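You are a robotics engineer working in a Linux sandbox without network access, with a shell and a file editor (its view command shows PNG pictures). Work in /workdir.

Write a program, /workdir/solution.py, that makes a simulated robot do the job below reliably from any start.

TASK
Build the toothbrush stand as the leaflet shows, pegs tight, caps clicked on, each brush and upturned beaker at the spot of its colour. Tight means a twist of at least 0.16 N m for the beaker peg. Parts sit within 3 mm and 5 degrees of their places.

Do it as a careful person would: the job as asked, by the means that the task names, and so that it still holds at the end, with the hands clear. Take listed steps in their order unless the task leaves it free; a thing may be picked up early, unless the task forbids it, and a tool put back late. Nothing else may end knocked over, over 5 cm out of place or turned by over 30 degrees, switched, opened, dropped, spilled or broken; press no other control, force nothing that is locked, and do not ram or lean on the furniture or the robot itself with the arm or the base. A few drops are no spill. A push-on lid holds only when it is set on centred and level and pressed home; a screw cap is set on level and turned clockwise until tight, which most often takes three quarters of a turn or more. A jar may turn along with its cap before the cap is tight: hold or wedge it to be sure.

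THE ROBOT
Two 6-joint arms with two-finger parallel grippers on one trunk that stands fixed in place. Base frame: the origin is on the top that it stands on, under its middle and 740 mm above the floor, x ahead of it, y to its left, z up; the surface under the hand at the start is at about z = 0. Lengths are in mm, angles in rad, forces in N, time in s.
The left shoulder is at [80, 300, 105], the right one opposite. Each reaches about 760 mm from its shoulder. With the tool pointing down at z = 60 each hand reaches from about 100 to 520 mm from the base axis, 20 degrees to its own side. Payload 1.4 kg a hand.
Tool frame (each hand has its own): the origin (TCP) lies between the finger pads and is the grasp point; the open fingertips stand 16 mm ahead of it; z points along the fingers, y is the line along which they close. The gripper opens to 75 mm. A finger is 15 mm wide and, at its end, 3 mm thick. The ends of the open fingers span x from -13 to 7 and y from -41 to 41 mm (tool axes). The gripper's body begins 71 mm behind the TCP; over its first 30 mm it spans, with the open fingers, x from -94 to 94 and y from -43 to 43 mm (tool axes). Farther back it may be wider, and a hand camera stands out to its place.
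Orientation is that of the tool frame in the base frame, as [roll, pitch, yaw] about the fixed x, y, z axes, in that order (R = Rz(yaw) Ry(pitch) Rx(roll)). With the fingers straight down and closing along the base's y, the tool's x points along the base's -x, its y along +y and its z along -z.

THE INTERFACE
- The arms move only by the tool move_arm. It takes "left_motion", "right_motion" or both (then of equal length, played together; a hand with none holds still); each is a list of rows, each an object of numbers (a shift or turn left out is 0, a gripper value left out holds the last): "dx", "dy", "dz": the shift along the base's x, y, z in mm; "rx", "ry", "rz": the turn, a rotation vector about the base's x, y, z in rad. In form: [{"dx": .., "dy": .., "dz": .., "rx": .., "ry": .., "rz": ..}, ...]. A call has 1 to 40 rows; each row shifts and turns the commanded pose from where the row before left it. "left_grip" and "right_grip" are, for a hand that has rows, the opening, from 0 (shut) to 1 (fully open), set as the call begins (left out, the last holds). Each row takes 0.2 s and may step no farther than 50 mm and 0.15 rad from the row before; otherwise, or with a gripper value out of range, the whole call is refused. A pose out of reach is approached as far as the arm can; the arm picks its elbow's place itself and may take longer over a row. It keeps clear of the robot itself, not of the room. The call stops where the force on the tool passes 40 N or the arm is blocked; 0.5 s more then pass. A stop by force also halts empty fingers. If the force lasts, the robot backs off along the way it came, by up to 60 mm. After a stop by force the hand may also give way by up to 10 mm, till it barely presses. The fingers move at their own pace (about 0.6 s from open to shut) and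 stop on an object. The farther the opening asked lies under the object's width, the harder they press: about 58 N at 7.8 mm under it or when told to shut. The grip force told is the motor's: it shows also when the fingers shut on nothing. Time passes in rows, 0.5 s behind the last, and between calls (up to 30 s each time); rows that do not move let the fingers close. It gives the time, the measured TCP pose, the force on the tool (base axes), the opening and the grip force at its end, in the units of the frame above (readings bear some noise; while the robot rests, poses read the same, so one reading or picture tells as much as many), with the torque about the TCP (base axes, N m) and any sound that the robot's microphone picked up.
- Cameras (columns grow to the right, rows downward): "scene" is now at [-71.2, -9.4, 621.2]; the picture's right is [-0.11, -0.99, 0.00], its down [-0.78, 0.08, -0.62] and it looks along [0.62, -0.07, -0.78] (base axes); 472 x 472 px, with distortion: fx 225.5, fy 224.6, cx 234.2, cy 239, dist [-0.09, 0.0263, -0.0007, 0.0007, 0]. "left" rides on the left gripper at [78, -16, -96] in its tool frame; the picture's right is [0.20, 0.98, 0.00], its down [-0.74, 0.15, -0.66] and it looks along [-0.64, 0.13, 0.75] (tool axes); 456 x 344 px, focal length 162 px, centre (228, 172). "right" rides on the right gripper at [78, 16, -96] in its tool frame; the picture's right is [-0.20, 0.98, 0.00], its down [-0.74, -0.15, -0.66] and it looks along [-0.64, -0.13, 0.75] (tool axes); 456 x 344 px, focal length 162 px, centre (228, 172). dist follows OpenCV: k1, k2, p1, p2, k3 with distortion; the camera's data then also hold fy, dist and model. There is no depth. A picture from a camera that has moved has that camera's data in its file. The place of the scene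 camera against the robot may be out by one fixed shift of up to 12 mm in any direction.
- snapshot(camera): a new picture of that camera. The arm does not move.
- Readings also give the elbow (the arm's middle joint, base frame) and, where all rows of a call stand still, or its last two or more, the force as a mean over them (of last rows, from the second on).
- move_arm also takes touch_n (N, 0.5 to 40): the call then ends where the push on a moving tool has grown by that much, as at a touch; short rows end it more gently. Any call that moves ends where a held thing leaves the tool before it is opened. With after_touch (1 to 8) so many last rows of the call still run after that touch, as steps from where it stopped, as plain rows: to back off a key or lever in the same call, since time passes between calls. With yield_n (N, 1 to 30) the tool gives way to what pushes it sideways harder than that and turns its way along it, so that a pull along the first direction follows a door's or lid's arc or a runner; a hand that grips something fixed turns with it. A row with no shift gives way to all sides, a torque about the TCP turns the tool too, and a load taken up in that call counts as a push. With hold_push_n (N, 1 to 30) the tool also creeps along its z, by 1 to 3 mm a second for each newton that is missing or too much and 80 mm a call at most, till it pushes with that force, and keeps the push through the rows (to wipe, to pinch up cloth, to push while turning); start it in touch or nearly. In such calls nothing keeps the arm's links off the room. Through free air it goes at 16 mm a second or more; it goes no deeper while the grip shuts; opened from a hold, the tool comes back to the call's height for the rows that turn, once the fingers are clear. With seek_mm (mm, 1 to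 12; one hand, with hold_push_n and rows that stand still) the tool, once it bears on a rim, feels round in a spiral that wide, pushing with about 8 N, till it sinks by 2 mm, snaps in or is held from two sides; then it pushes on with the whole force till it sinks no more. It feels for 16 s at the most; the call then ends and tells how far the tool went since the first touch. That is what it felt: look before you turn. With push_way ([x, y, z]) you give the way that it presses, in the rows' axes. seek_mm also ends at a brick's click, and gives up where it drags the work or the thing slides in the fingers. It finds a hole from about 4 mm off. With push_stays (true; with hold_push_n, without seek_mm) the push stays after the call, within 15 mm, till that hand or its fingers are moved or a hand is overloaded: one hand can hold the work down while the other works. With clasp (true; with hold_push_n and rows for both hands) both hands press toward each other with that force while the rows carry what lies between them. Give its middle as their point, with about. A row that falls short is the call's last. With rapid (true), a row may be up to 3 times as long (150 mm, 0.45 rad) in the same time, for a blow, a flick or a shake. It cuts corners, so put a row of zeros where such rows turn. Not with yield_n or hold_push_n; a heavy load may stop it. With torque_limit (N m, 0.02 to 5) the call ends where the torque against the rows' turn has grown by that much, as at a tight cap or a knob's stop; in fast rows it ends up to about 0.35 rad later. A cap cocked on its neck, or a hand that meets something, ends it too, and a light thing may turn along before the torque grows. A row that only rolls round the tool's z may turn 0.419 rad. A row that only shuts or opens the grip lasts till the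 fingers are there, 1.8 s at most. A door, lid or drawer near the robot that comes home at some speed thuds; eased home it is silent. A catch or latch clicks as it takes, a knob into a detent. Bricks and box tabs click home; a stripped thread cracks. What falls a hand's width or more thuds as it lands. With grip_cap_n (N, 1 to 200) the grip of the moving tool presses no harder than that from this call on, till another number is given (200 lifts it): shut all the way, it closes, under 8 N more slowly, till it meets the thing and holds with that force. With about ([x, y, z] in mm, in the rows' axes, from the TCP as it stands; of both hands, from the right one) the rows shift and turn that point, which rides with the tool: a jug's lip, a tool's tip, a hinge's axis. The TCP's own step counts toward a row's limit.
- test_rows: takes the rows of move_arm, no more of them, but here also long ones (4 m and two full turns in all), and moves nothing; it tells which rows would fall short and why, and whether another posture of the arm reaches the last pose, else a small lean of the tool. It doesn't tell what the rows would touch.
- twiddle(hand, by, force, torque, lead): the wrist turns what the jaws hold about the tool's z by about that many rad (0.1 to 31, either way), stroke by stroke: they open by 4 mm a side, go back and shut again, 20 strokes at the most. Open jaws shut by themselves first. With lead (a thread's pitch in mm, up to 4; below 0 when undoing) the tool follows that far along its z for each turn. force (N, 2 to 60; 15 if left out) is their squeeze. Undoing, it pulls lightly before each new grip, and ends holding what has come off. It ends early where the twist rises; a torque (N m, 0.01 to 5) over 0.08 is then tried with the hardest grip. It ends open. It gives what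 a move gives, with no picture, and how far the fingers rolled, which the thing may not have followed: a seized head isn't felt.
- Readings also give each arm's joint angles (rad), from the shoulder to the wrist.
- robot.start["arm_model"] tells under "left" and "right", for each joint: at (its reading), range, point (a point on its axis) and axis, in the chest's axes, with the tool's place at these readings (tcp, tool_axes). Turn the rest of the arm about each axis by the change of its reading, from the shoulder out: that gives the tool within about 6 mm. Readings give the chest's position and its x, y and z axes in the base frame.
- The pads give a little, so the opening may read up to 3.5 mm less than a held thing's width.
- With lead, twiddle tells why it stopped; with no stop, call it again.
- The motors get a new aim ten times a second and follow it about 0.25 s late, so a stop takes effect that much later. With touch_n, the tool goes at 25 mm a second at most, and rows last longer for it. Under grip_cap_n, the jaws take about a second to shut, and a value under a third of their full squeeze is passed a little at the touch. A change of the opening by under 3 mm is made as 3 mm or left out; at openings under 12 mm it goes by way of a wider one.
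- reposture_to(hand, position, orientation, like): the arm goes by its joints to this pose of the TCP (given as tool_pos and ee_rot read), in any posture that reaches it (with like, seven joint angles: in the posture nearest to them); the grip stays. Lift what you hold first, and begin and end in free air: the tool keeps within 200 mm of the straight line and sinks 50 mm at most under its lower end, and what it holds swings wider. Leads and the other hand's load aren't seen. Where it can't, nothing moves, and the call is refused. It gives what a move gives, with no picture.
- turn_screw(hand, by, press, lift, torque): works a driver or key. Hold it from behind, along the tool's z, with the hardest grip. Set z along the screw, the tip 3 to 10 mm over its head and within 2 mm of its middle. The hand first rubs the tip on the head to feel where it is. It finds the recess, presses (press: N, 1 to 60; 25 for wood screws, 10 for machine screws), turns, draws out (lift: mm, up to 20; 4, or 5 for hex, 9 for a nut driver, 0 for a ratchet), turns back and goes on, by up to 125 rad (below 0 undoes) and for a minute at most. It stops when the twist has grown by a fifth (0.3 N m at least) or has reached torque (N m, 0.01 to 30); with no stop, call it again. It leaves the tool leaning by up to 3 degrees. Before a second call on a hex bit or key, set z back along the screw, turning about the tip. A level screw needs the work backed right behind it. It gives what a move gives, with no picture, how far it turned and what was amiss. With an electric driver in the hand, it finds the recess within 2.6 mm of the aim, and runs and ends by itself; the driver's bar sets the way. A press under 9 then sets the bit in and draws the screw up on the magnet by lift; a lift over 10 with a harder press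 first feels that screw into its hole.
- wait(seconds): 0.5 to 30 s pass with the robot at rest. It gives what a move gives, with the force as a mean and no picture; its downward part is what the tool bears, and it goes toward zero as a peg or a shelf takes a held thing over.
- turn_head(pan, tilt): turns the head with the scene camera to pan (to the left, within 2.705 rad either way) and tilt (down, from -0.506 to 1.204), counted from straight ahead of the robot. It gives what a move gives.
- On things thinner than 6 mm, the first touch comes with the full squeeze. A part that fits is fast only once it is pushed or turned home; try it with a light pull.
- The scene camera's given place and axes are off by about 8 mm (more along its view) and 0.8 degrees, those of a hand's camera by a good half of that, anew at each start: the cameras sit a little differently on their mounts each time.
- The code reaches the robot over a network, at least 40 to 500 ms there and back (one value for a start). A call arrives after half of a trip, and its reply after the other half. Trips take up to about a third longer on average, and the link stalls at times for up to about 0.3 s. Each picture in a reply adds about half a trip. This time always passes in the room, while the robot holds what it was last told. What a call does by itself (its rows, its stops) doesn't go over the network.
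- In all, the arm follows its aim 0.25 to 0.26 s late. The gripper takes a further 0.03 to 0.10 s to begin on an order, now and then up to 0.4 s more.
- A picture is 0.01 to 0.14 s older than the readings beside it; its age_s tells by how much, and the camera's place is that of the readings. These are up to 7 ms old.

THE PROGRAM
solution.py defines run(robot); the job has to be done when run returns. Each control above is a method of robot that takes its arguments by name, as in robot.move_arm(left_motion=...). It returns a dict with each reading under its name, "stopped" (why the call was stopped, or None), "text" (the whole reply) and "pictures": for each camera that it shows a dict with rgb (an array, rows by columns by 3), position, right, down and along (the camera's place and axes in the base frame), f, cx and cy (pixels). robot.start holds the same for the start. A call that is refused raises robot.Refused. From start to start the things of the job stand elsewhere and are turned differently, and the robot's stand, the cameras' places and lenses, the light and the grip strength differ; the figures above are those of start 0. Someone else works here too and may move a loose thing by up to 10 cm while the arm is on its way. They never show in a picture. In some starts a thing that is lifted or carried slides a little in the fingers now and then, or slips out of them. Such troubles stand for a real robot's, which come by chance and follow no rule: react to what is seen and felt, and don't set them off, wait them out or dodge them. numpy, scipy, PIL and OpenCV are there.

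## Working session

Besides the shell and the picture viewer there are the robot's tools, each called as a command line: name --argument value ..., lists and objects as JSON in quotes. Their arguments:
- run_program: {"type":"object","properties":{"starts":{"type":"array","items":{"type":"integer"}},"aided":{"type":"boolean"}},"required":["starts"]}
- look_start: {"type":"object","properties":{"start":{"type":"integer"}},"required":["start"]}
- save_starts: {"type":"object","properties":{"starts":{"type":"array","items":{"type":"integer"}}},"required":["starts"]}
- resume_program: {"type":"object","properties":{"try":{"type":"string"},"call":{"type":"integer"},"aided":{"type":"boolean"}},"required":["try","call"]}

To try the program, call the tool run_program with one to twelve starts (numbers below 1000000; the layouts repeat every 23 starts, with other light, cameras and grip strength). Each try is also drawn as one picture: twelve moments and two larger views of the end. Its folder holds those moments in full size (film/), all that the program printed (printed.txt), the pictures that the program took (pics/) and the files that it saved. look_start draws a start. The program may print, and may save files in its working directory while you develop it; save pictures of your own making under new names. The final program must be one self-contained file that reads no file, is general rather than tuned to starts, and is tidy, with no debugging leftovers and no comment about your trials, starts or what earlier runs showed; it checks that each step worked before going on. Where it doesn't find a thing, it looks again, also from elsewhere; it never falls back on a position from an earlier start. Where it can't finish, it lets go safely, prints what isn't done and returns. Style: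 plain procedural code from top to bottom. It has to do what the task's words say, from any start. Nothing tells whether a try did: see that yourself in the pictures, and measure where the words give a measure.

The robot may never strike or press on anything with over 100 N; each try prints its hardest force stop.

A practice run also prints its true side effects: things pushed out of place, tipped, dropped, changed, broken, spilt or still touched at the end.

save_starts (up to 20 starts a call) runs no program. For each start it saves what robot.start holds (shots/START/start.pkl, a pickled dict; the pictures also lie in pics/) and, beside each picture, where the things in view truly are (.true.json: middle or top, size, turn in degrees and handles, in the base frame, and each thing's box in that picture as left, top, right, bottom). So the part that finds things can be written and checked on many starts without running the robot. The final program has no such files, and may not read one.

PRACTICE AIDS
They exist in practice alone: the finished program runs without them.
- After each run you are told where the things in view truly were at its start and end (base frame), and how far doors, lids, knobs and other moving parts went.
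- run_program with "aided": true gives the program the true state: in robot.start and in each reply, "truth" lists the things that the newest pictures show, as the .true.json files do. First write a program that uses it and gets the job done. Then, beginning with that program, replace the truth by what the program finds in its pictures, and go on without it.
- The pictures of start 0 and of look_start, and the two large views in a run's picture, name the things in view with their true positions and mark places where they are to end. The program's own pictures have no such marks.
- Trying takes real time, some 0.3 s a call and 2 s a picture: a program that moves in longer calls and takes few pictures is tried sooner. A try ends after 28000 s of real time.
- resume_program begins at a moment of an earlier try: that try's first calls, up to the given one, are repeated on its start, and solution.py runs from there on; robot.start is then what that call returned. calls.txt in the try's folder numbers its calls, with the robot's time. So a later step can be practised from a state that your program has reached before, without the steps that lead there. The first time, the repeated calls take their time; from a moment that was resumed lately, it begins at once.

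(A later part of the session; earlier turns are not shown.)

```bash
cd /workdir; for s in 5 1; do echo START $s; grep -v "look\|held\|checkpoint\|settle" runs/012_start$s/printed.txt | cut -c1-150 | head -90; done
```

```text
START 5
back 557.8562654625154
 move dish white left tilt -7 cost 7.2 [252. -57.  14.]
    gap 31.1 58.3
    touch t=4.0 [ 2.  -0.4  5.9  5.2 -3.4  3.6] [0.8, -0.5, 4.6] gap 31.1
    wig0 t=7.2 [ 1.7 -0.2  4.5  5.6 -3.4  5.4] [-1.4, 2.3, 2.7] gap 31.1
    wig1 t=10.2 [ 1.6  1.1  4.1  2.8 -4.6  4.8] [-2.3, 5.6, 2.7] gap 31.1
    wig2 t=13.2 [ 2.2  0.2  3.6  8.8 -4.5  8.9] [-4.9, 9.1, 0.9] gap 31.1
    wig3 t=16.2 [ 2.6 -0.5  3.6  5.8 -8.5 -4.7] [-3.1, 7.5, 1.9] gap 31.1
    wig4 t=19.2 [ 2.2 -0.8  3.6 20.  -2.7  9.3] [-0.9, 1.6, 3.8] gap 31.1
#60    shifted dish [ 0.58  0.01 -0.29  0.   -0.04 -0.  ]
    seen t=19.2 [  2.2  -0.1   3.5  26.2 -42.8   7.7] [-0.9, 1.6, 3.8] gap 31.1
    touch t=4.3 [  5.    1.    3.3  12.1 -37.   -2.1] [2.9, -7.8, 4.9] gap 31.1
      #65 move_arm None ['the left tool went since the first touch: [0.3, 3.2, -0.6]']
    seek t=21.9 [  1.6   3.    0.9  24.2 -68.1   1.8] [-5.6, 6.4, 5.9] gap 31.1
    taken t=23.0 [  2.5   1.6   2.8  20.9 -68.6   1.4] [1.0, -1.9, 3.3] gap 31.1
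    seen t=23.0 [  2.1   1.2   2.9  22.2 -58.2  -0.1] [1.0, -1.9, 3.3] gap 31.1
    touch t=4.3 [  2.4   0.2   5.5   4.5 -11.    1.1] [-4.2, 8.9, -1.8] gap 31.1
    wig0 t=7.4 [  3.    0.2   5.1   5.6 -13.2   6.4] [-2.1, 4.6, 1.8] gap 31.1
    wig1 t=10.4 [  3.6   0.6   5.    7.8 -12.8  -0. ] [0.2, 1.1, 4.6] gap 31.1
    wig2 t=13.4 [ 2.9 -0.4  3.1 11.6 -9.6  7.9] [0.6, -1.9, 4.6] gap 31.1
    wig3 t=16.4 [ 1.8  0.4  3.  12.3 -8.4 -6.9] [1.2, -3.7, 5.8] gap 31.1
    wig4 t=19.5 [ 1.   0.1  2.8 11.4 -7.4  8.8] [-1.6, 4.8, 2.8] gap 31.1
#77    shifted dish [ 0.77  0.03 -0.15 -0.   -0.04 -0.  ]
    seen t=19.5 [  1.3  -0.1   3.2  11.3 -48.3   5.6] [-1.6, 4.8, 2.8] gap 31.1
    touch t=4.9 [  3.4   1.5   3.1  22.6 -56.3  -4.2] [3.9, -8.3, 4.7] gap 31.1
      #82 move_arm None ['the left tool went since the first touch: [-0.2, 0.4, -0.3]']
    seek t=22.5 [  2.6   1.7   0.3  34.6 -73.6  -7.3] [-4.1, 5.6, 7.9] gap 31.1
    taken t=23.5 [  2.1   0.4   3.   34.2 -71.   -9.6] [-0.6, 3.7, -0.7] gap 31.1
    seen t=23.5 [  1.9   0.7   2.9  39.6 -63.4  -8.3] [-0.6, 3.7, -0.7] gap 31.1
  placed dish [ 2.206 -0.153  3.355  0.037 -0.039 -0.004]
 move post wood left tilt 0 cost 5.7 [251.  29.   7.]
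    gap 17.6 58.1
#100    shifted dish [ 0.08  0.68 -0.05  0.02 -0.    0.  ]
    touch t=3.8 [-0.1 -1.6 12.6 -1.2  4.1 -2.8] [1.6, -4.3, 4.3] gap 17.6
    wig0 t=6.8 [ 0.4 -1.8 12.4  2.1  4.7 -5.5] [0.5, -1.2, 4.1] gap 17.6
    wig1 t=9.9 [ -0.1  -1.   12.4  -3.1   0.9 -14.6] [0.1, -1.0, 5.1] gap 17.6
    wig2 t=12.9 [-0.5 -1.1 12.2 -4.4 -2.   9.8] [-2.1, 2.8, 1.3] gap 17.6
    wig3 t=15.9 [ 0.6 -0.5  8.9  0.7  2.  15.3] [-1.0, 1.1, 0.3] gap 17.6
    wig4 t=19.3 [ 0.1  1.   1.7 -1.2  9.5 13. ] [1.4, -2.8, 1.4] gap 17.6
    seen t=19.3 [-0.4  0.1  1.4 -3.8 10.5  9.9] [1.4, -2.8, 1.4] gap 17.6
    touch t=3.9 [ 0.2  0.   8.1 -3.   7.8 -2.7] [3.0, -4.8, 0.7] gap 17.6
      #115 move_arm None ['the left tool went since the first touch: [0.2, 0.4, -0.2]']
    seek t=22.3 [  1.4   1.   -2.3  11.  -24.4   5.9] [-2.0, 1.2, 10.9] gap 17.6
    taken t=23.5 [  1.1   0.5  -0.8  11.  -25.2   7.1] [-1.1, 0.9, -1.1] gap 17.6
    seen t=23.5 [  0.8   0.5  -0.8  10.3 -20.5   5.3] [-1.1, 0.9, -1.1] gap 17.6
    touch t=3.8 [ 1.8 -1.2 11.6  1.6 -0.4  0.6] [1.4, -1.3, 4.2] gap 17.6
    wig0 t=6.8 [ 1.4 -0.8  6.1 -1.5  4.8 -6.7] [-0.4, -0.9, 0.5] gap 17.6
    wig1 t=9.9 [ 1.1 -0.3 -0.5  2.9  4.9  5.2] [0.9, -1.6, 0.1] gap 17.6
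    seen t=9.9 [ 0.3 -0.1 -0.6  2.   6.1  4.8] [0.9, -1.6, 0.1] gap 17.6
    touch t=3.9 [ 1.4 -0.7 11.8 -6.7  1.2 -3.4] [3.6, -5.1, 3.4] gap 17.6
    seek t=8.4 [  1.   -0.1  -1.    9.1 -18.4 -12.2] [-1.3, -0.3, 0.7] gap 17.6
    taken t=9.4 [  0.6   0.4  -1.    9.2 -18.6  -8.2] [-1.6, 1.9, -2.2] gap 17.6
    seen t=9.4 [  0.3   0.1  -0.7  11.3 -17.4  -9.2] [-1.6, 1.9, -2.2] gap 17.6
  placed post [-0.101  0.25  -0.071 -0.001 -0.004 -0.012]
 move post wood left tilt 15 cost 5.8 [ 251. -143.    7.]
#139    shifted peg [-0.07  1.28 -1.14  0.03  0.   -0.  ]
    gap 17.6 58.1
#147    shifted dish [-3.19 -1.42 -1.7  -0.07  0.04  0.  ]
    touch t=3.8 [ 1.5 -2.7 13.1 -4.7 -5.2 -0.7] [4.2, -7.6, 6.0] gap 17.6
    seek t=22.4 [ -2.3   8.3  -0.4 123.2  33.1 -25.5] [-0.5, 0.3, -0.3] gap 17.6
    taken t=23.4 [ -1.7   8.6  -0.2 124.4  33.8 -27.3] [-1.2, 2.3, -1.5] gap 17.6
#152    shifted post [ 2.13 -8.68  1.53 -0.1  -0.03 -0.  ]
    seen t=23.4 [ -0.1   0.6   1.   22.3  12.4 -32.2] [-1.2, 2.3, -1.5] gap 17.6
  placed post [ 0.047  0.326  0.463  0.013  0.004 -0.035]
 move bridge wood left tilt 7 cost 6.6 [251. -57. 101.]
    gap 32.9 57.6
    touch t=4.0 [-2.3 -2.3 21.8 -4.5  2.6  3.7] [3.2, -5.4, 4.6] gap 32.9
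    wig0 t=7.0 [-1.9  1.  21.5  9.2  1.1 -1.2] [-0.6, 0.6, 4.0] gap 32.9
    wig1 t=10.1 [-3.   1.2 18.2  7.2  8.5 -4.7] [-0.3, -1.1, 2.0] gap 32.9
    wig2 t=13.1 [-1.9 -0.9  9.8 -5.2  9.3  6. ] [-3.4, 4.3, -4.2] gap 32.9
    wig3 t=16.3 [-4.   1.3  4.2 -3.6 20.8 12.3] [-0.6, 2.9, -1.4] gap 32.9
    wig4 t=20.2 [ 1.5  0.2  0.  -0.6 -2.2  9.4] [3.3, -5.2, 6.1] gap 32.9
    seen t=20.2 [ 0.6  0.4 -0.2  1.5  3.   8.9] [3.3, -5.2, 6.1] gap 32.9
    touch t=3.7 [ 0.6 -0.  16.9 -2.1  0.2 -3.5] [4.0, -7.0, 2.7] gap 32.9
      #181 move_arm None ['the left tool went since the first touch: [0.2, 0.9, -0.7]']
    seek t=22.9 [  -1.5    1.8   -2.7   43.5 -108.3    8.3] [-1.2, 0.6, 9.4] gap 32.9
    taken t=24.0 [  -0.4    0.4   -0.8   42.7 -113.7    7.6] [1.4, -3.7, 2.9] gap 32.9
#183    shifted bridge [-1.21  0.02  0.88  0.    0.12 -0.  ]
    seen t=24.0 [-1.6  0.9  0.1 44.1 -0.5  4.4] [1.4, -3.7, 2.9] gap 32.9
    touch t=3.8 [ 1.5 -0.1 19.4  5.1 -6.7 -3.8] [0.3, -0.1, 1.6] gap 32.9
    wig0 t=6.8 [-1.1 -1.1 14.4 -3.6 11.2  3.4] [0.4, -0.7, 1.1] gap 32.9
    wig1 t=10.0 [ -2.   -2.6   7.3 -15.5  16.2   2.9] [1.6, -2.7, 0.4] gap 32.9
    wig2 t=13.0 [-0.7  0.4 -0.2 -2.4  8.5 -5.5] [2.0, -2.2, 1.6] gap 32.9
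    seen t=13.0 [-1.1  1.  -0.1 -3.4  2.4 -4.9] [2.0, -2.2, 1.6] gap 32.9
    touch t=4.3 [-0.7  0.8 19.7  1.3 -2.7 -2.4] [3.5, -6.3, 2.9] gap 32.9
      #196 move_arm None ['the left tool went since the first touch: [0.1, 0.1, -0.9]']
    seek t=23.7 [  -0.3    1.    -3.    37.8 -133.3   -2.7] [-3.3, 4.2, 10.1] gap 32.9
    taken t=24.8 [   0.6    0.2   -1.1   37.9 -139.    -5.4] [0.5, -1.4, 1.2] gap 32.9
#198    shifted bridge [-1.46  0.09  0.94  0.01  0.14  0.  ]
    seen t=24.8 [-0.5  0.5 -0.1 45.1 -1.1 -1.1] [0.5, -1.4, 1.2] gap 32.9
START 1
back 528.1451364243849
 move dish white left tilt 7 cost 7.6 [ 251. -110.   15.]
    gap 31.1 51.8
    touch t=4.3 [-0.2  2.2  5.5  6.9  5.1  4.9] [3.6, -7.3, 5.5] gap 31.1
    wig0 t=7.4 [ 0.3  1.8  5.6 11.3  3.6 -1.6] [0.9, 0.9, 2.9] gap 31.1
    wig1 t=10.5 [ 0.   2.6  5.7 11.1  3.5  2.9] [0.6, -1.7, 4.2] gap 31.1
    wig2 t=13.6 [0.1 0.5 5.8 3.7 3.6 6. ] [-0.5, -0.6, 4.7] gap 31.1
    wig3 t=16.7 [ 0.1  2.7  5.5 11.7  3.3 13.9] [-1.0, 1.3, 3.4] gap 31.1
    wig4 t=20.7 [ 0.6  3.6  5.6 13.8 -0.6  1.9] [2.1, -6.6, 8.2] gap 31.1
    seen t=20.7 [ 0.6  4.5  5.9 11.1 -1.   1.2] [2.1, -6.6, 8.2] gap 31.1
    touch t=4.0 [ 0.3 -0.4  5.9 -1.9  2.5 -4.6] [3.9, -6.3, 5.0] gap 31.1
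      #54 move_arm None ['the left tool went since the first touch: [-0.5, 0.2, -3.0]']
    seek t=21.5 [  1.4   1.6   1.9  37.3 -90.8   0.5] [-2.1, 0.5, 5.7] gap 31.1
    taken t=22.7 [  2.5   1.1   3.2  37.5 -96.7   2.6] [0.1, -1.5, 0.5] gap 31.1
#56    shifted dish [-0.6   0.08  0.27  0.    0.05  0.  ]
    seen t=22.7 [  2.6   0.7   3.6  38.5 -48.7   4.3] [0.1, -1.5, 0.5] gap 31.1
    touch t=4.7 [-0.6  1.4  5.7 -3.8 -2.7 -1.2] [-0.1, -0.9, 4.7] gap 31.1
    wig0 t=7.8 [-1.1  2.7  5.9 -0.8 -1.8 -1.6] [-0.2, 1.3, 3.8] gap 31.1
    wig1 t=10.9 [-0.2  2.8  5.5  7.  -0.   8.5] [-0.4, 1.2, 4.8] gap 31.1
    wig2 t=14.0 [-0.1  3.4  5.6 10.8 -2.6  0.6] [0.8, -1.2, 3.9] gap 31.1
    wig3 t=17.1 [-0.   4.2  5.6 13.2 -2.7 -4.6] [-1.0, 0.7, 3.3] gap 31.1
    wig4 t=20.2 [-0.2  2.6  5.4  4.9 -2.3 11.5] [-2.8, 5.9, 0.7] gap 31.1
    seen t=20.2 [ 0.3  2.7  6.   1.3 -3.2 10. ] [-2.8, 5.9, 0.7] gap 31.1
    touch t=3.9 [-2.9  1.3  5.7  2.6  6.6 -2.5] [4.2, -6.7, 5.1] gap 31.1
      #71 move_arm None ['the left tool went since the first touch: [-0.6, -1.3, -2.4]']
    seek t=21.4 [   0.     3.4    2.6   62.7 -115.5  -34.1] [0.2, -6.0, 8.8] gap 30.9
    taken t=22.5 [   1.7    2.4    4.    64.8 -122.7  -34.2] [0.5, -1.7, 0.5] gap 30.9
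#73    shifted dish [-1.77  0.14  0.95  0.01  0.12  0.  ]
    seen t=22.5 [  0.4   2.5   5.   72.4  -2.  -27.4] [0.5, -1.7, 0.5] gap 30.9
  placed dish [ 0.588  3.01   3.306  0.163 -0.002 -0.028]
 move post wood left tilt 0 cost 5.7 [252. -24.   8.]
    gap 17.7 52.1
    touch t=4.2 [-0.4 -0.3  9.  -3.   6.3  3.2] [4.5, -6.1, 1.8] gap 17.7
    wig0 t=7.3 [-0.  -0.4  2.4 -4.3  6.1 -3.2] [-0.7, 1.5, -1.1] gap 17.7
    wig1 t=10.4 [-0.1 -0.2 -0.3  0.7  8.3  6.9] [0.1, -0.8, 0.6] gap 17.7
    seen t=10.4 [ 0.4  0.1 -0.4 -1.6  3.3  8.6] [0.1, -0.8, 0.6] gap 17.7
    touch t=4.3 [-0.1  1.2  7.  -1.6  4.9 -1.2] [4.8, -5.8, 1.6] gap 17.5
      #99 move_arm None ['the left tool went since the first touch: [-0.8, 0.2, 0.0]']
    seek t=23.0 [  0.9   2.2  -1.4  23.3 -23.2 -15.4] [-2.3, 3.1, 9.3] gap 17.7
    taken t=24.1 [  0.7   1.9  -0.7  25.2 -22.2 -19.6] [-2.4, 3.7, -2.3] gap 17.7
    seen t=24.1 [  0.7   0.9  -0.2  18.7 -20.  -18.4] [-2.4, 3.7, -2.3] gap 17.7
    touch t=4.4 [0.3 0.6 9.9 2.5 1.5 3.8] [-0.7, -0.1, 1.5] gap 17.5
    wig0 t=7.5 [ 0.1  0.7  3.4 -3.4  7.9  0.8] [0.4, -3.5, 1.5] gap 17.5
    wig1 t=10.7 [-0.5  0.9 -0.9 -0.  11.1  6.5] [2.3, -3.9, 4.9] gap 17.5
    seen t=10.7 [ 0.2  0.2 -0.5 -4.4  9.6  5.2] [2.3, -3.9, 4.9] gap 17.5
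    touch t=4.2 [-0.   0.3  9.3 -0.6  7.7  2.7] [3.8, -5.3, 1.9] gap 17.5
      #113 move_arm None ['the left tool went since the first touch: [0.1, 0.7, 0.1]']
    seek t=22.8 [  0.6   1.7  -1.8  11.3 -21.4 -14.1] [-3.7, 4.1, 8.5] gap 17.5
    taken t=24.0 [  0.1   0.8  -0.8  10.6 -21.  -18.2] [-2.0, 2.4, -1.4] gap 17.5
    seen t=24.0 [  0.3   0.5  -0.2   6.9 -21.1 -15.8] [-2.0, 2.4, -1.4] gap 17.5
  placed post [ 0.603  0.153 -0.35  -0.001 -0.004 -0.012]
 move post wood left tilt 30 cost 6.0 [ 251. -197.    8.]
    gap 18.0 52.2
#131    shifted post [  1.9    2.45 -14.49   0.06  -0.05   0.01]
File "solution.py", line 1596, in run
    _run(Counted(robot, 0))
    ~~~~^^^^^^^^^^^^^^^^^^^
  File "solution.py", line 1521, in run
    build()
    ~~~~~^^
  File "solution.py", line 1474, in build
    make(choose(tasks_of(step)))
    ~~~~^^^^^^^^^^^^^^^^^^^^^^^^
  File "solution.py", line 1616, in make
    return _make(move)
  File "solution.py", line 1456, in make
    insert(arm, move.goal, move.joint)
    ~~~~~~^^^^^^^^^^^^^^^^^^^^^^^^^^^^
  File "solution.py", line 1652, in insert
    slide(arm, off@tool_for(arm, goal, joint.depth + 3))
    ~~~~~^^^^^^^^^^^^^^^^^^^^^^^^^^^^^^^^^^^^^^^^^^^^^^^
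  File "solution.py", line 1018, in slide
    return glide(arm, line(arm, goal, pace), gap, **options)
                      ~~~~^^^^^^^^^^^^^^^^^
  File "solution.py", line 1013, in line
    raise Setback("out of the %s arm's reach" % arm.side)
<run_path>.Setback: out of the left arm's reach

END t=325 cpu=17
```

```bash
cd /workdir && grep -v "look\|held\|checkpoint\|settle" runs/012_start5/printed.txt | cut -c1-150 | sed -n 91,125p; grep -v glide runs/012_start5/log.txt | grep "^seek\|^touch" | head -30; grep -A1 -B1 "^seek" runs/012_start5/log.txt | head -5
```

```text
#202    shifted brush [ 0.67 -2.24 -0.23 -0.02 -0.01 -0.01]
  placed bridge [-0.446  0.849 -0.202  0.037  0.001 -0.002]
 move cap dark left tilt 0 cost 7.2 [252.  29. 113.]
    gap 20.0 57.4
    touch t=4.1 [ 0.   1.1  6.5 -1.8 -3.   1.7] [3.3, -3.9, 3.1] gap 20.0
      #218 move_arm None ['the left tool went since the first touch: [-0.5, -0.4, -0.2]']
    seek t=22.5 [ 1.9  1.9 -2.9 47.6 -8.9 21.9] [-0.1, 1.9, 10.3] gap 20.0
    taken t=23.6 [  1.9   1.2  -0.8  47.9 -12.2  22.5] [-1.0, 2.2, 1.6] gap 20.0
    seen t=23.6 [  0.7   0.5  -0.9  47.7 -10.1  23.3] [-1.0, 2.2, 1.6] gap 20.0
  placed cap [-0.289  0.472 -0.569  0.021  0.002  0.027]
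 move cap dark right tilt 15 cost 7.5 [ 252. -143.  112.]
    gap 19.4 58.0
    touch t=4.0 [ 1.1 -0.3  3.3  1.9  1.3 -3.2] [3.5, 2.5, 1.9] gap 19.4
      #242 move_arm None ['the right tool went since the first touch: [-1.2, 0.0, -0.5]']
    seek t=22.0 [  1.6   1.   -0.3  35.2 -67.6   8.6] [0.4, -1.4, 9.7] gap 19.4
    taken t=23.1 [  1.5   1.2   0.2  40.3 -68.    7.1] [1.1, -0.3, 2.4] gap 19.4
    seen t=23.1 [  2.4   0.4   0.1  40.5 -68.8   6.6] [1.1, -0.3, 2.4] gap 19.4
  placed cap [ 1.893  0.147 -0.648  0.026 -0.049  0.007]
Traceback (most recent call last):
  File "solution.py", line 1596, in run
    _run(Counted(robot, 0))
    ~~~~^^^^^^^^^^^^^^^^^^^
  File "solution.py", line 1521, in run
    build()
    ~~~~~^^
  File "solution.py", line 1474, in build
    make(choose(tasks_of(step)))
    ~~~~^^^^^^^^^^^^^^^^^^^^^^^^
  File "solution.py", line 1614, in make
    raise SystemExit
SystemExit

END t=588 cpu=33
touch [  6.5  19.7  25.5 -18.8  13.5 -10.7] [ -4. 385. 180. -72.  25.   1.] [0.8, -0.5, 4.6]
touch [ -5.9  -6.7  23.7  -6.4 -18.8  11.5] [ -4. 388. 179. -73.  26.   1.] [2.9, -7.8, 4.9]
seek [0. 0. 0. 0. 0. 0.] [ -4. 386. 187. -65.  26.   0.] [-5.6, 6.4, 5.9]
touch [  5.6  24.7 -11.   10.3   9.7  -1.3] [ -4. 385. 175. -77.  25.   1.] [-4.2, 8.9, -1.8]
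touch [  1.8 -19.2  40.2 -28.9   9.6   7.8] [ -4. 387. 180. -72.  28.   0.] [3.9, -8.3, 4.7]
seek [0. 0. 0. 0. 0. 0.] [ -4. 386. 185. -67.  29.  -0.] [-4.1, 5.6, 7.9]
touch [  4.  -14.6  17.3 -18.2 -10.6  13.7] [ -3. 309. 208. -44.  14.  -0.] [1.6, -4.3, 4.3]
touch [ -1.9 -22.4  10.6  -8.    5.2 -13.9] [ -3. 310. 208. -44.  14.  -0.] [3.0, -4.8, 0.7]
seek [0. 0. 0. 0. 0. 0.] [ -3. 311. 218. -33.  12.  -0.] [-2.0, 1.2, 10.9]
touch [ 7.  20.8 10.6 -8.6  1.9 20.2] [ -3. 311. 214. -38.  13.  -0.] [1.4, -1.3, 4.2]
touch [  1.2 -19.9  22.7 -17.3   8.4  11.8] [ -4. 311. 213. -39.  12.   0.] [3.6, -5.1, 3.4]
seek [0. 0. 0. 0. 0. 0.] [ -4. 311. 220. -31.  13.  -0.] [-1.3, -0.3, 0.7]
touch [ -4.8 -18.2  27.6 -36.2   9.7  12.2] [ -5. 459. 260.  17.  -0.   0.] [4.2, -7.6, 6.0]
seek [0. 0. 0. 0. 0. 0.] [ -5. 470. 311.  59.  -4.  -0.] [-0.5, 0.3, -0.3]
touch [  7.9 -22.1  27.8 -35.8  10.8  -7.7] [ -4. 381. 234. -10.   6.   1.] [3.2, -5.4, 4.6]
touch [ -3.8 -35.3  19.8 -15.6 -15.1 -16.5] [ -4. 385. 238.  -8.   6.   0.] [4.0, -7.0, 2.7]
seek [0. 0. 0. 0. 0. 0.] [ -4. 384. 275.  23.   4.  -2.] [-1.2, 0.6, 9.4]
touch [-3.2 13.4  9.  -7.6 14.5 13.6] [ -4. 385. 270.  21.  -2.   0.] [0.3, -0.1, 1.6]
touch [ -5.9 -27.7  14.  -14.7  -1.8  -8.2] [ -4. 384. 267.  18.  -2.   0.] [3.5, -6.3, 2.9]
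seek [0. 0. 0. 0. 0. 0.] [ -4. 384. 305.  52.  -8.  -1.] [-3.3, 4.2, 10.1]
touch [  7.3 -20.1  20.2 -17.6  12.2 -11.3] [ -3. 310. 221. -30. -34.  -0.] [3.3, -3.9, 3.1]
seek [0. 0. 0. 0. 0. 0.] [ -3. 309. 233. -19. -39.   2.] [-0.1, 1.9, 10.3]
touch [ 11.5 -10.3   2.5  -6.7  22.5 -10.7] [ -1. 243. 269.  17.  -2.   0.] [3.5, 2.5, 1.9]
seek [0. 0. 0. 0. 0. 0.] [ -1. 244. 289.  37.  -5.  -1.] [0.4, -1.4, 9.7]
touch [ -5.9  -6.7  23.7  -6.4 -18.8  11.5] [ -4. 388. 179. -73.  26.   1.] [2.9, -7.8, 4.9]
seek [0. 0. 0. 0. 0. 0.] [ -4. 386. 187. -65.  26.   0.] [-5.6, 6.4, 5.9]
taken [ -0.8   5.3   8.6 -12.7  -5.4  -0.4] [ -4. 386. 187. -65.  25.   0.] [1.0, -1.9, 3.3]
--
touch [  1.8 -19.2  40.2 -28.9   9.6   7.8] [ -4. 387. 180. -72.  28.   0.] [3.9, -8.3, 4.7]
```

```bash
cd /workdir && cat > dev/an13.py <<'E'
import re,sys,glob,numpy as np
np.set_printoptions(precision=1,suppress=True,linewidth=200)
for f in sys.argv[1:]:
    D=[]
    for l in open(f):
        if 'glide' in l:
            D.append([np.array(x.split(),float) for x in re.findall(r'\[([^\]]*)\]',l)])
    D=np.array(D);err,lag,way,mv,w=D.transpose(1,0,2)
    print(f,len(D))
    for j in range(6):
        o=[]
        for s in(1,-1):
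            for lo,hi in((0,10),(10,60),(60,9999)):
                k=(way[:,j]==s)&(abs(mv[:,j])>=lo)&(abs(mv[:,j])<hi)
                o.append('%2d e%5.1f±%3.1f l%5.1f±%3.1f'%(k.sum(),np.median(err[k,j]),1.48*np.median(abs(err[k,j]-np.median(err[k,j]))),np.median(lag[k,j]),1.48*np.median(abs(lag[k,j]-np.median(lag[k,j])))) if k.any() else ' '*26)
        print(j,' | '.join(o))
E
python dev/an13.py runs/012_start5/log.txt runs/012_start1/log.txt
```

```text
runs/012_start5/log.txt 107
0 24 e -2.8±2.4 l  6.0±3.8 |  6 e -1.6±2.2 l  7.6±1.6 | 15 e  1.5±7.8 l  5.1±6.7 | 15 e  0.0±3.3 l -5.9±3.8 |  3 e  8.3±0.0 l-11.5±0.0 | 13 e -2.5±7.4 l -5.0±7.1
1 17 e -2.0±3.1 l 17.1±4.3 | 14 e -5.7±3.9 l 18.5±7.1 | 15 e  4.3±8.3 l  8.8±6.7 | 24 e  5.2±3.7 l-18.5±6.1 | 18 e  7.5±9.6 l-24.6±8.0 | 17 e -3.2±8.1 l -7.8±8.9
2  7 e  0.5±6.2 l  8.8±5.2 | 34 e -3.5±10.4 l 13.1±9.9 | 22 e -1.9±8.5 l 12.2±10.3 |  7 e  4.2±3.8 l-11.3±10.4 |  6 e  7.1±7.1 l-20.5±9.2 | 31 e  1.9±8.7 l-16.6±6.5
3  5 e -3.3±4.7 l 12.5±2.8 | 11 e -3.2±6.2 l  9.7±5.6 | 27 e -1.6±6.7 l  9.7±7.1 |  5 e -2.7±1.2 l-10.0±3.7 | 37 e  1.6±7.8 l-10.7±8.0 | 19 e  3.2±4.1 l-16.0±5.6
4 18 e -1.2±4.0 l 12.7±4.1 |  4 e -3.0±2.1 l 13.6±3.9 |  9 e -0.7±5.5 l 11.8±5.5 |  8 e -0.3±5.2 l-12.2±4.3 |  7 e -1.8±2.8 l-10.7±5.0 | 10 e  2.4±4.1 l-14.7±2.8
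5  6 e  0.2±4.1 l 14.2±2.8 |  7 e -1.3±2.5 l 14.1±2.8 | 15 e -0.9±5.2 l 13.6±3.7 |  6 e  1.1±2.0 l-14.8±2.7 |  1 e -2.7±0.0 l-14.6±0.0 | 13 e  0.1±5.8 l-12.7±4.7
runs/012_start1/log.txt 57
0 10 e -0.2±1.6 l  7.7±1.2 |                            |  9 e -2.1±5.8 l 10.9±4.9 | 15 e  2.0±1.5 l -7.9±1.2 |  3 e  3.4±0.7 l-10.2±1.6 | 10 e  1.3±2.7 l -9.8±3.8
1  7 e -1.7±4.7 l 21.8±2.5 |  7 e -1.9±6.4 l 21.1±5.8 | 11 e  0.7±5.2 l 14.6±8.4 | 12 e  4.5±3.1 l-17.1±11.5 |  4 e  9.4±4.8 l-19.5±2.1 | 12 e -6.1±7.4 l -8.9±8.2
2                            | 25 e -0.6±9.5 l 13.3±7.7 | 14 e -0.4±5.1 l 11.4±4.5 |                            |  3 e -0.3±12.6 l-18.7±12.6 | 15 e  4.6±6.5 l-20.3±4.6
3                            |  3 e -1.2±0.9 l 13.5±0.9 | 17 e -1.2±4.1 l 11.9±4.7 |                            | 25 e  1.4±7.5 l-15.5±5.8 | 12 e  0.2±5.0 l-14.4±6.3
4  7 e -3.4±3.1 l 12.6±5.0 |  1 e  1.5±0.0 l  9.9±0.0 |  6 e -2.8±5.2 l 15.1±2.4 |  8 e  3.2±3.1 l-12.1±1.3 |  4 e-12.2±15.3 l  0.7±14.9 |  9 e  5.5±1.8 l-15.4±2.7
5  4 e  3.5±4.7 l 12.1±0.8 |  2 e -1.5±4.8 l 13.1±5.3 | 11 e  1.0±4.3 l 12.0±3.3 |  3 e  2.0±1.0 l-13.9±0.1 |  2 e -4.3±0.2 l -9.3±0.2 |  7 e  2.9±4.4 l-14.1±4.7
```

```bash
cd /workdir && cat > dev/an14.py <<'E'
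from an10 import *
from scipy.optimize import least_squares
np.set_printoptions(precision=3)
J=[];W=[];D=[]
for k,s in enumerate(('left','right')):
    for i,l in enumerate(L):
        fr=S.chain(sh[k],R[i,k]/1e3);p=fr[6][:3,3]
        J.append(np.array([np.r_[np.cross(fr[j][:3,S.AXES[j]],(p-fr[j][:3,3])/1e3),fr[j][:3,S.AXES[j]]] for j in range(6)]).T)
        W.append(np.r_[l[2][s+'_force'],l[2][s+'_wrist_torque']]);D.append((A-R)[i,k]/1e3)
J,W,D=map(np.array,(J,W,D))
def res(x):
    tau=-(D*x[:6]+x[8:14]);w=np.r_[1,1,1,[x[7]]*3];Jw=J*w[:,None]
    F=np.linalg.solve(Jw@Jw.transpose(0,2,1)+x[6]**2*np.eye(6),(Jw@tau[...,None]))[...,0]*w
    return ((F-W)/[.5,.5,.5,.02,.02,.02]).ravel()
r=least_squares(res,np.r_[80,80,80,10,10,10,.05,1,np.zeros(6)],loss='soft_l1');print(r.x,res(r.x).reshape(-1,6).std(0),(W/[.5,.5,.5,.02,.02,.02]).std(0))
n=len(L)
for k in range(2):
    X=np.c_[D[k*n:k*n+n],np.ones(n)];c=np.linalg.lstsq(X,W[k*n:k*n+n],rcond=None)[0];print(c.T,(X@c-W[k*n:k*n+n]).std(0));print((J[k*n+50].T@c.T)[:,:6])
E
cd dev; python an14.py
```

```text
[ 20.762  29.337 218.433  22.747  34.624  30.186   0.217  -0.086   0.007   0.019   0.335  -0.079  -0.004   0.026] [3.147 1.586 2.851 1.359 1.769 1.252] [5.645 2.442 4.957 2.407 2.196 1.807]
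[[ -12.522 -114.825  120.835   36.797   52.504  -23.762    0.372]
 [ -69.863   24.022  -41.765  -22.892   -8.245   12.841    0.004]
 [   9.144  -22.47   167.119   24.919   55.275  -20.036    0.417]
 [  -1.48     0.4      0.019   -0.954    3.935   -1.729   -0.001]
 [  -0.023    0.416   -0.045   -3.6     -1.049   -0.623    0.003]
 [  -0.271    0.002    0.104    1.073    0.938    2.906   -0.001]] [1.178 0.616 1.195 0.023 0.027 0.022]
[[-23.724  -1.5    -3.612  -3.327   2.505   5.124]
 [ -2.498  -5.504 -37.837  -6.848 -11.27    2.234]
 [ -4.005  24.392 -65.631 -16.913 -23.227   8.462]
 [ -2.473  29.617 -37.711 -14.782 -14.941   6.108]
 [ 13.189   0.904   0.036   1.497  -5.544  -0.488]
 [ -3.31   -0.548   0.315  -1.516   1.064  -3.137]]
[[   8.458 -108.126  126.664   25.21    28.202   -9.723    0.112]
 [ -91.085  -40.834   49.669   15.445   27.401   -0.235    0.031]
 [ -29.709  -10.685  186.285   24.115   27.04   -21.707    0.079]
 [  -0.79    -0.238   -0.653    0.877    2.976   -2.198   -0.003]
 [  -0.725    0.277   -0.156   -4.091    1.053   -0.084    0.002]
 [  -0.407    0.368    0.09    -0.114    0.755    3.621    0.003]] [1.138 0.652 1.15  0.022 0.025 0.026]
[[-29.835  -0.917   2.17    2.041   6.337   4.582]
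 [  6.582  -9.168 -42.748  -8.465  -4.395   6.301]
 [ 10.744  20.689 -71.885 -15.156 -12.689   7.996]
 [  5.535  28.602 -40.271 -12.071  -9.502   3.725]
 [ 16.143   0.82   -1.548  -0.813  -6.226   0.391]
 [ -3.975  -0.954   0.713   0.321   1.267  -4.056]]
```

```bash
cd /workdir/dev && cat > x4.py <<'E'
def levers(arm, joints, point):
    frames=true_frames(arm,joints)
    return np.array([np.cross(frames[k][:3,AXES[k]],point-frames[k][:3,3]) for k in range(6)])
def miss_of(arm,goal): return untwist(shift(*-goal[:3,3])@tool_now(arm)@arm.held.pose@inv(goal)@shift(*goal[:3,3]))
def state(arm,goal,tag):
    print("    %s"%tag,(untwist(inv(goal)@tool_now(arm)@arm.held.pose)*[1,1,1,1e3,1e3,1e3]).round(1),((arm.joints-joints_for(arm,tool_for(arm,goal,height_over(arm,goal))))*1e3).round().astype(int),np.round(arm.reply[arm.side+"_force"]))
def peck(arm,goal,rim,off,pace,down=4):
    q=joints_for(arm,shift(*off[:2])@tool_for(arm,goal,rim))
    Lv=levers(arm,q,goal[:3,3]+[0,0,rim])
    up=np.zeros(6);up[2:4]=np.linalg.lstsq(Lv[2:4].T,[0,0,1],rcond=None)[0]
    wind=np.array([1,1,0,0,1,1])*-0.010
    path=[q+wind+up*7]*2+[q+wind/2+up*6,q+up*5]+[q+up*h for h in np.arange(5-pace,-down-.01,-pace)]
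    glide(arm,np.array(path),free=False)
def rub(arm,goal,h,force,size,n=8,q=None):
    q=joints_for(arm,tool_for(arm,goal,h)) if q is None else q
    c=q+arm.lag.mean(0)+levers(arm,q,goal[:3,3])@force/STIFFNESS
    half=np.diff(arm.lag,axis=0)[0]/2
    ph=RANDOM.uniform(0,2*PI,6);fr=RANDOM.uniform(1.3,2.2,6)
    send(arm,[c+(half+size/LEVERS*[1,.5,.5,2,2,1])*np.sin(ph+fr*k) for k in range(n)]+[c])
def lift_out(arm,goal,rim):
    if height_over(arm,goal)<rim-1.5: rub(arm,goal,rim+5,[0,0,0],0,4)
    slide(arm,tool_for(arm,goal,rim+7),4,free=False)
def insert(arm, goal, joint):
    thing = arm.held;rim=joint.depth
    bring(arm, goal, rim + 14)
    slide(arm, tool_for(arm, goal, rim + 6))
    check_held(arm)
    off=np.zeros(3)
    for k in range(8):
        peck(arm,goal,rim,off,1.5 if k<4 else 3);state(arm,goal,"peck%d"%k)
        if height_over(arm,goal)<rim-1.5: lift_out(arm,goal,rim)
        else: off-=0.7*miss_of(arm,goal)[:3]
        if k%4==3: check_held(arm)
    for k in range(3):
        lift_out(arm,goal,rim);check_held(arm)
        a=RANDOM.uniform(0,2*PI)
        peck(arm,goal,rim,off+2.5*np.array([np.cos(a),np.sin(a),0]),3,1);state(arm,goal,"land")
        for i in range(4):
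            if height_over(arm,goal)<max(rim-7,1): break
            e=miss_of(arm,goal)[:2]
            F=np.r_[-e*np.minimum((1.0,1.5,2.5)[k],(2,3,4)[k]/norm(e)),-(1.5,2,3)[k]]
            rub(arm,goal,rim-2,F,3);state(arm,goal,"rub%d"%k)
    if thing.name=="dish":
      for k in range(3):
        lift_out(arm,goal,rim);check_held(arm)
        sx,sy=RANDOM.choice([-1,1],2)
        for sy in (sy,-sy):
            corner=shift(70*sx,16*sy)
            entry=goal@shift(-2.5*sx,-2.5*sy,rim-2)@corner@turn(Y,sx*0.03)@turn(X,-sy*0.07)@inv(corner)
            q=joints_for(arm,tool_for(arm,entry,0),lean=0)
            if not np.isnan(q).any(): break
        slide(arm,tool_for(arm,entry,6));slide(arm,tool_for(arm,entry,-1),2,free=False);state(arm,goal,"entry %d %d"%(sx,sy))
        F=goal[:3,:3]@np.array([sx*2.5,sy*2.5,-2])*(0.7,1,1.4)[k]
        rub(arm,goal,0,F,1,6,q);state(arm,goal,"drag")
        rub(arm,goal,0,F,1,6);state(arm,goal,"flat")
        rub(arm,goal,0,[0,0,-3],1,6);state(arm,goal,"home")
    else:
        for f in (3,10,20,3):
            rub(arm,goal,0,[0,0,-f],1,6);state(arm,goal,"press%d"%f)
    check_held(arm);state(arm,goal,"seen")
def explore(wanted): pass
_calibrate=calibrate
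def calibrate(arm,count):
    if arm.side=="left": _calibrate(arm,3)
_study2=study
def study(view,first=()):
    import io,contextlib
    with contextlib.redirect_stdout(LOG): return _study2(view,first)
def tasks_of(step):
    return [(thing, place) for name, paint, place in step if not any(thing.place is place for thing in named(name))
            for thing in named(name) if thing.place is None and thing.pose is not None]
E
cd ..; python dev/build.py exp=x4.py limit=2 && OMP_NUM_THREADS=1 timeout 500 python dev/fakebot.py 5 > /tmp/f0.txt 2>&1; cut -c1-160 /tmp/f0.txt | grep -v "held" | head -40;  tail -5 /tmp/f0.txt
```

```text
back 513.0860273532761
== checkpoint 14 t=23 cpu=6
 move dish white left tilt 0 cost 7.3 [259. -60.  15.]
    settle 0.43 [ 0.9  0.1  0.1 -0.2 -0.2 -0.7]
    gap 31.077839226582796 0
    peck0 [-0.  -0.4  2.   0.5 -0.  -0.1] [-1 -1  2 -1  0 -1] [0 0 0]
    peck1 [ 0.  -0.3  2.   0.6 -0.1 -0.2] [-1 -1  2 -1  0 -1] [0 0 0]
    peck2 [ 0.  -0.3  2.   0.7 -0.1 -0.2] [-1 -1  2 -1 -1 -1] [0 0 0]
    peck3 [ 0.  -0.3  2.   0.7 -0.1 -0.3] [-1 -1  2 -1 -1 -1] [0 0 0]
    peck4 [-0.  -0.2  2.   1.  -0.  -0.2] [-1 -1  2 -1 -1  0] [0 0 0]
    peck5 [-0.  -0.2  2.   1.  -0.1 -0.2] [-1 -1  2 -1 -1  0] [0 0 0]
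    peck6 [ 0.  -0.2  2.   0.9 -0.1 -0.3] [-1 -1  2 -2 -1 -1] [0 0 0]
    peck7 [ 0.  -0.2  2.   0.9 -0.1 -0.3] [-1 -1  2 -2 -1 -1] [0 0 0]
    land [0.4 2.  5.  0.5 0.4 3.9] [  4   7 -12   5  -1   0] [0 0 0]
    rub0 [ -6.7 -13.5   0.1 -63.4  22.6  27.5] [  2   7  -5  48  46 -24] [0 0 0]
    land [-0.3 -2.8  5.   0.6  0.4 -0.5] [-5 -7 13 -5 -1 -5] [0 0 0]
    rub1 [  3.   24.8   0.6  75.8 -20.1  25.3] [ 23   5  -8 -50 -58  -1] [0 0 0]
    land [ 2.5 -1.   5.   0.6  0.4 -0.3] [ -5   8 -15   6  -1  -5] [0 0 0]
   [fake] CLEARANCE -4.5
    rub2 [-20.5   0.4  -3.7  -1.1  89.7   8.7] [  6  18 -10  74 -41  -3] [0 0 0]
    entry -1 1 [  2.7  -2.9   6.6 -69.2 -30.3  -2.3] [ 23  13 -26  20  76  25] [0 0 0]
    drag [ -6.7   8.4   3.2 -50.   -0.2  -6.6] [ 41  22 -37  40  44  48] [0 0 0]
   [fake] CLEARANCE -6.1
    flat [ -8.8  11.1  -1.9  35.3  35.4 -10.8] [ 10   6  -2  11 -48  21] [0 0 0]
   [fake] CLEARANCE -7.2
    home [  0.5  -0.1   0.6 -15.9  -3.5  13.5] [  7   9 -16  11  16  -6] [0 0 0]
    entry -1 1 [  2.5  -2.6   6.6 -69.7 -30.5  -1.6] [ 24  13 -26  20  76  25] [0 0 0]
    drag [-16.5  15.2   3.  -22.1  40.7  -3.6] [ 46  25 -35  56  -1  50] [0 0 0]
   [fake] CLEARANCE -6.5
    flat [-19.7  12.9  -2.7  28.2  69.2   9. ] [ 22   9   0  39 -58  13] [0 0 0]
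   [fake] CLEARANCE -6.0
    home [  0.9  -0.3   0.7 -19.6  -4.5  -4. ] [  6   9 -17  13  20  10] [0 0 0]
    entry 1 -1 [-2.6  2.8  6.7 70.7 29.2 -0.8] [-24 -12  28 -21 -77 -22] [0 0 0]
    drag [ 17.4 -15.3  -2.9   4.2 -34.8   3.1] [-42   0  -6 -28  11 -45] [0 0 0]
   [fake] CLEARANCE -9.6
    flat [ 28.  -23.4  -7.  -73.3 -89.8  -6. ] [-29   7 -24 -33 106 -27] [0 0 0]
   [fake] CLEARANCE -8.1
    home [ 0.6 -0.   0.8  4.2  6.4  9. ] [ -3   9 -14   9  -7 -12] [0 0 0]
    seen [0.5 0.6 0.3 3.7 6.5 8.3] [ -1  10 -16  10  -6  -9] [0 0 0]
   [fake] placed dish [ 0.5  0.7 -0. ]
  File "/tmp/fake5/sol.py", line 1340, in choose
    raise Setback("no way to take the %s to its place" % tasks[0][0].name)
sol.Setback: no way to take the post to its place

END t=160 cpu=12
```

```bash
cd /workdir && python - <<'E'
import sys;sys.path.insert(0,'dev')
from ed import sub
sub('dev/x4.py','def explore(wanted): pass','_explore=explore\ndef explore(wanted): _explore(named("post")+named("dish"))')
sub('dev/x4.py','np.minimum((1.0,1.5,2.5)[k],(2,3,4)[k]/norm(e)),-(1.5,2,3)[k]]','np.minimum((0.3,0.6,1.0)[k],(0.8,1.4,2.2)[k]/norm(e)),-(1,2,3)[k]]')
sub('dev/x4.py','[sx*2.5,sy*2.5,-2]','[sx*1.3,sy*1.3,-2]')
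E
python dev/build.py exp=x4.py limit=2
```

```text
(no output)
```

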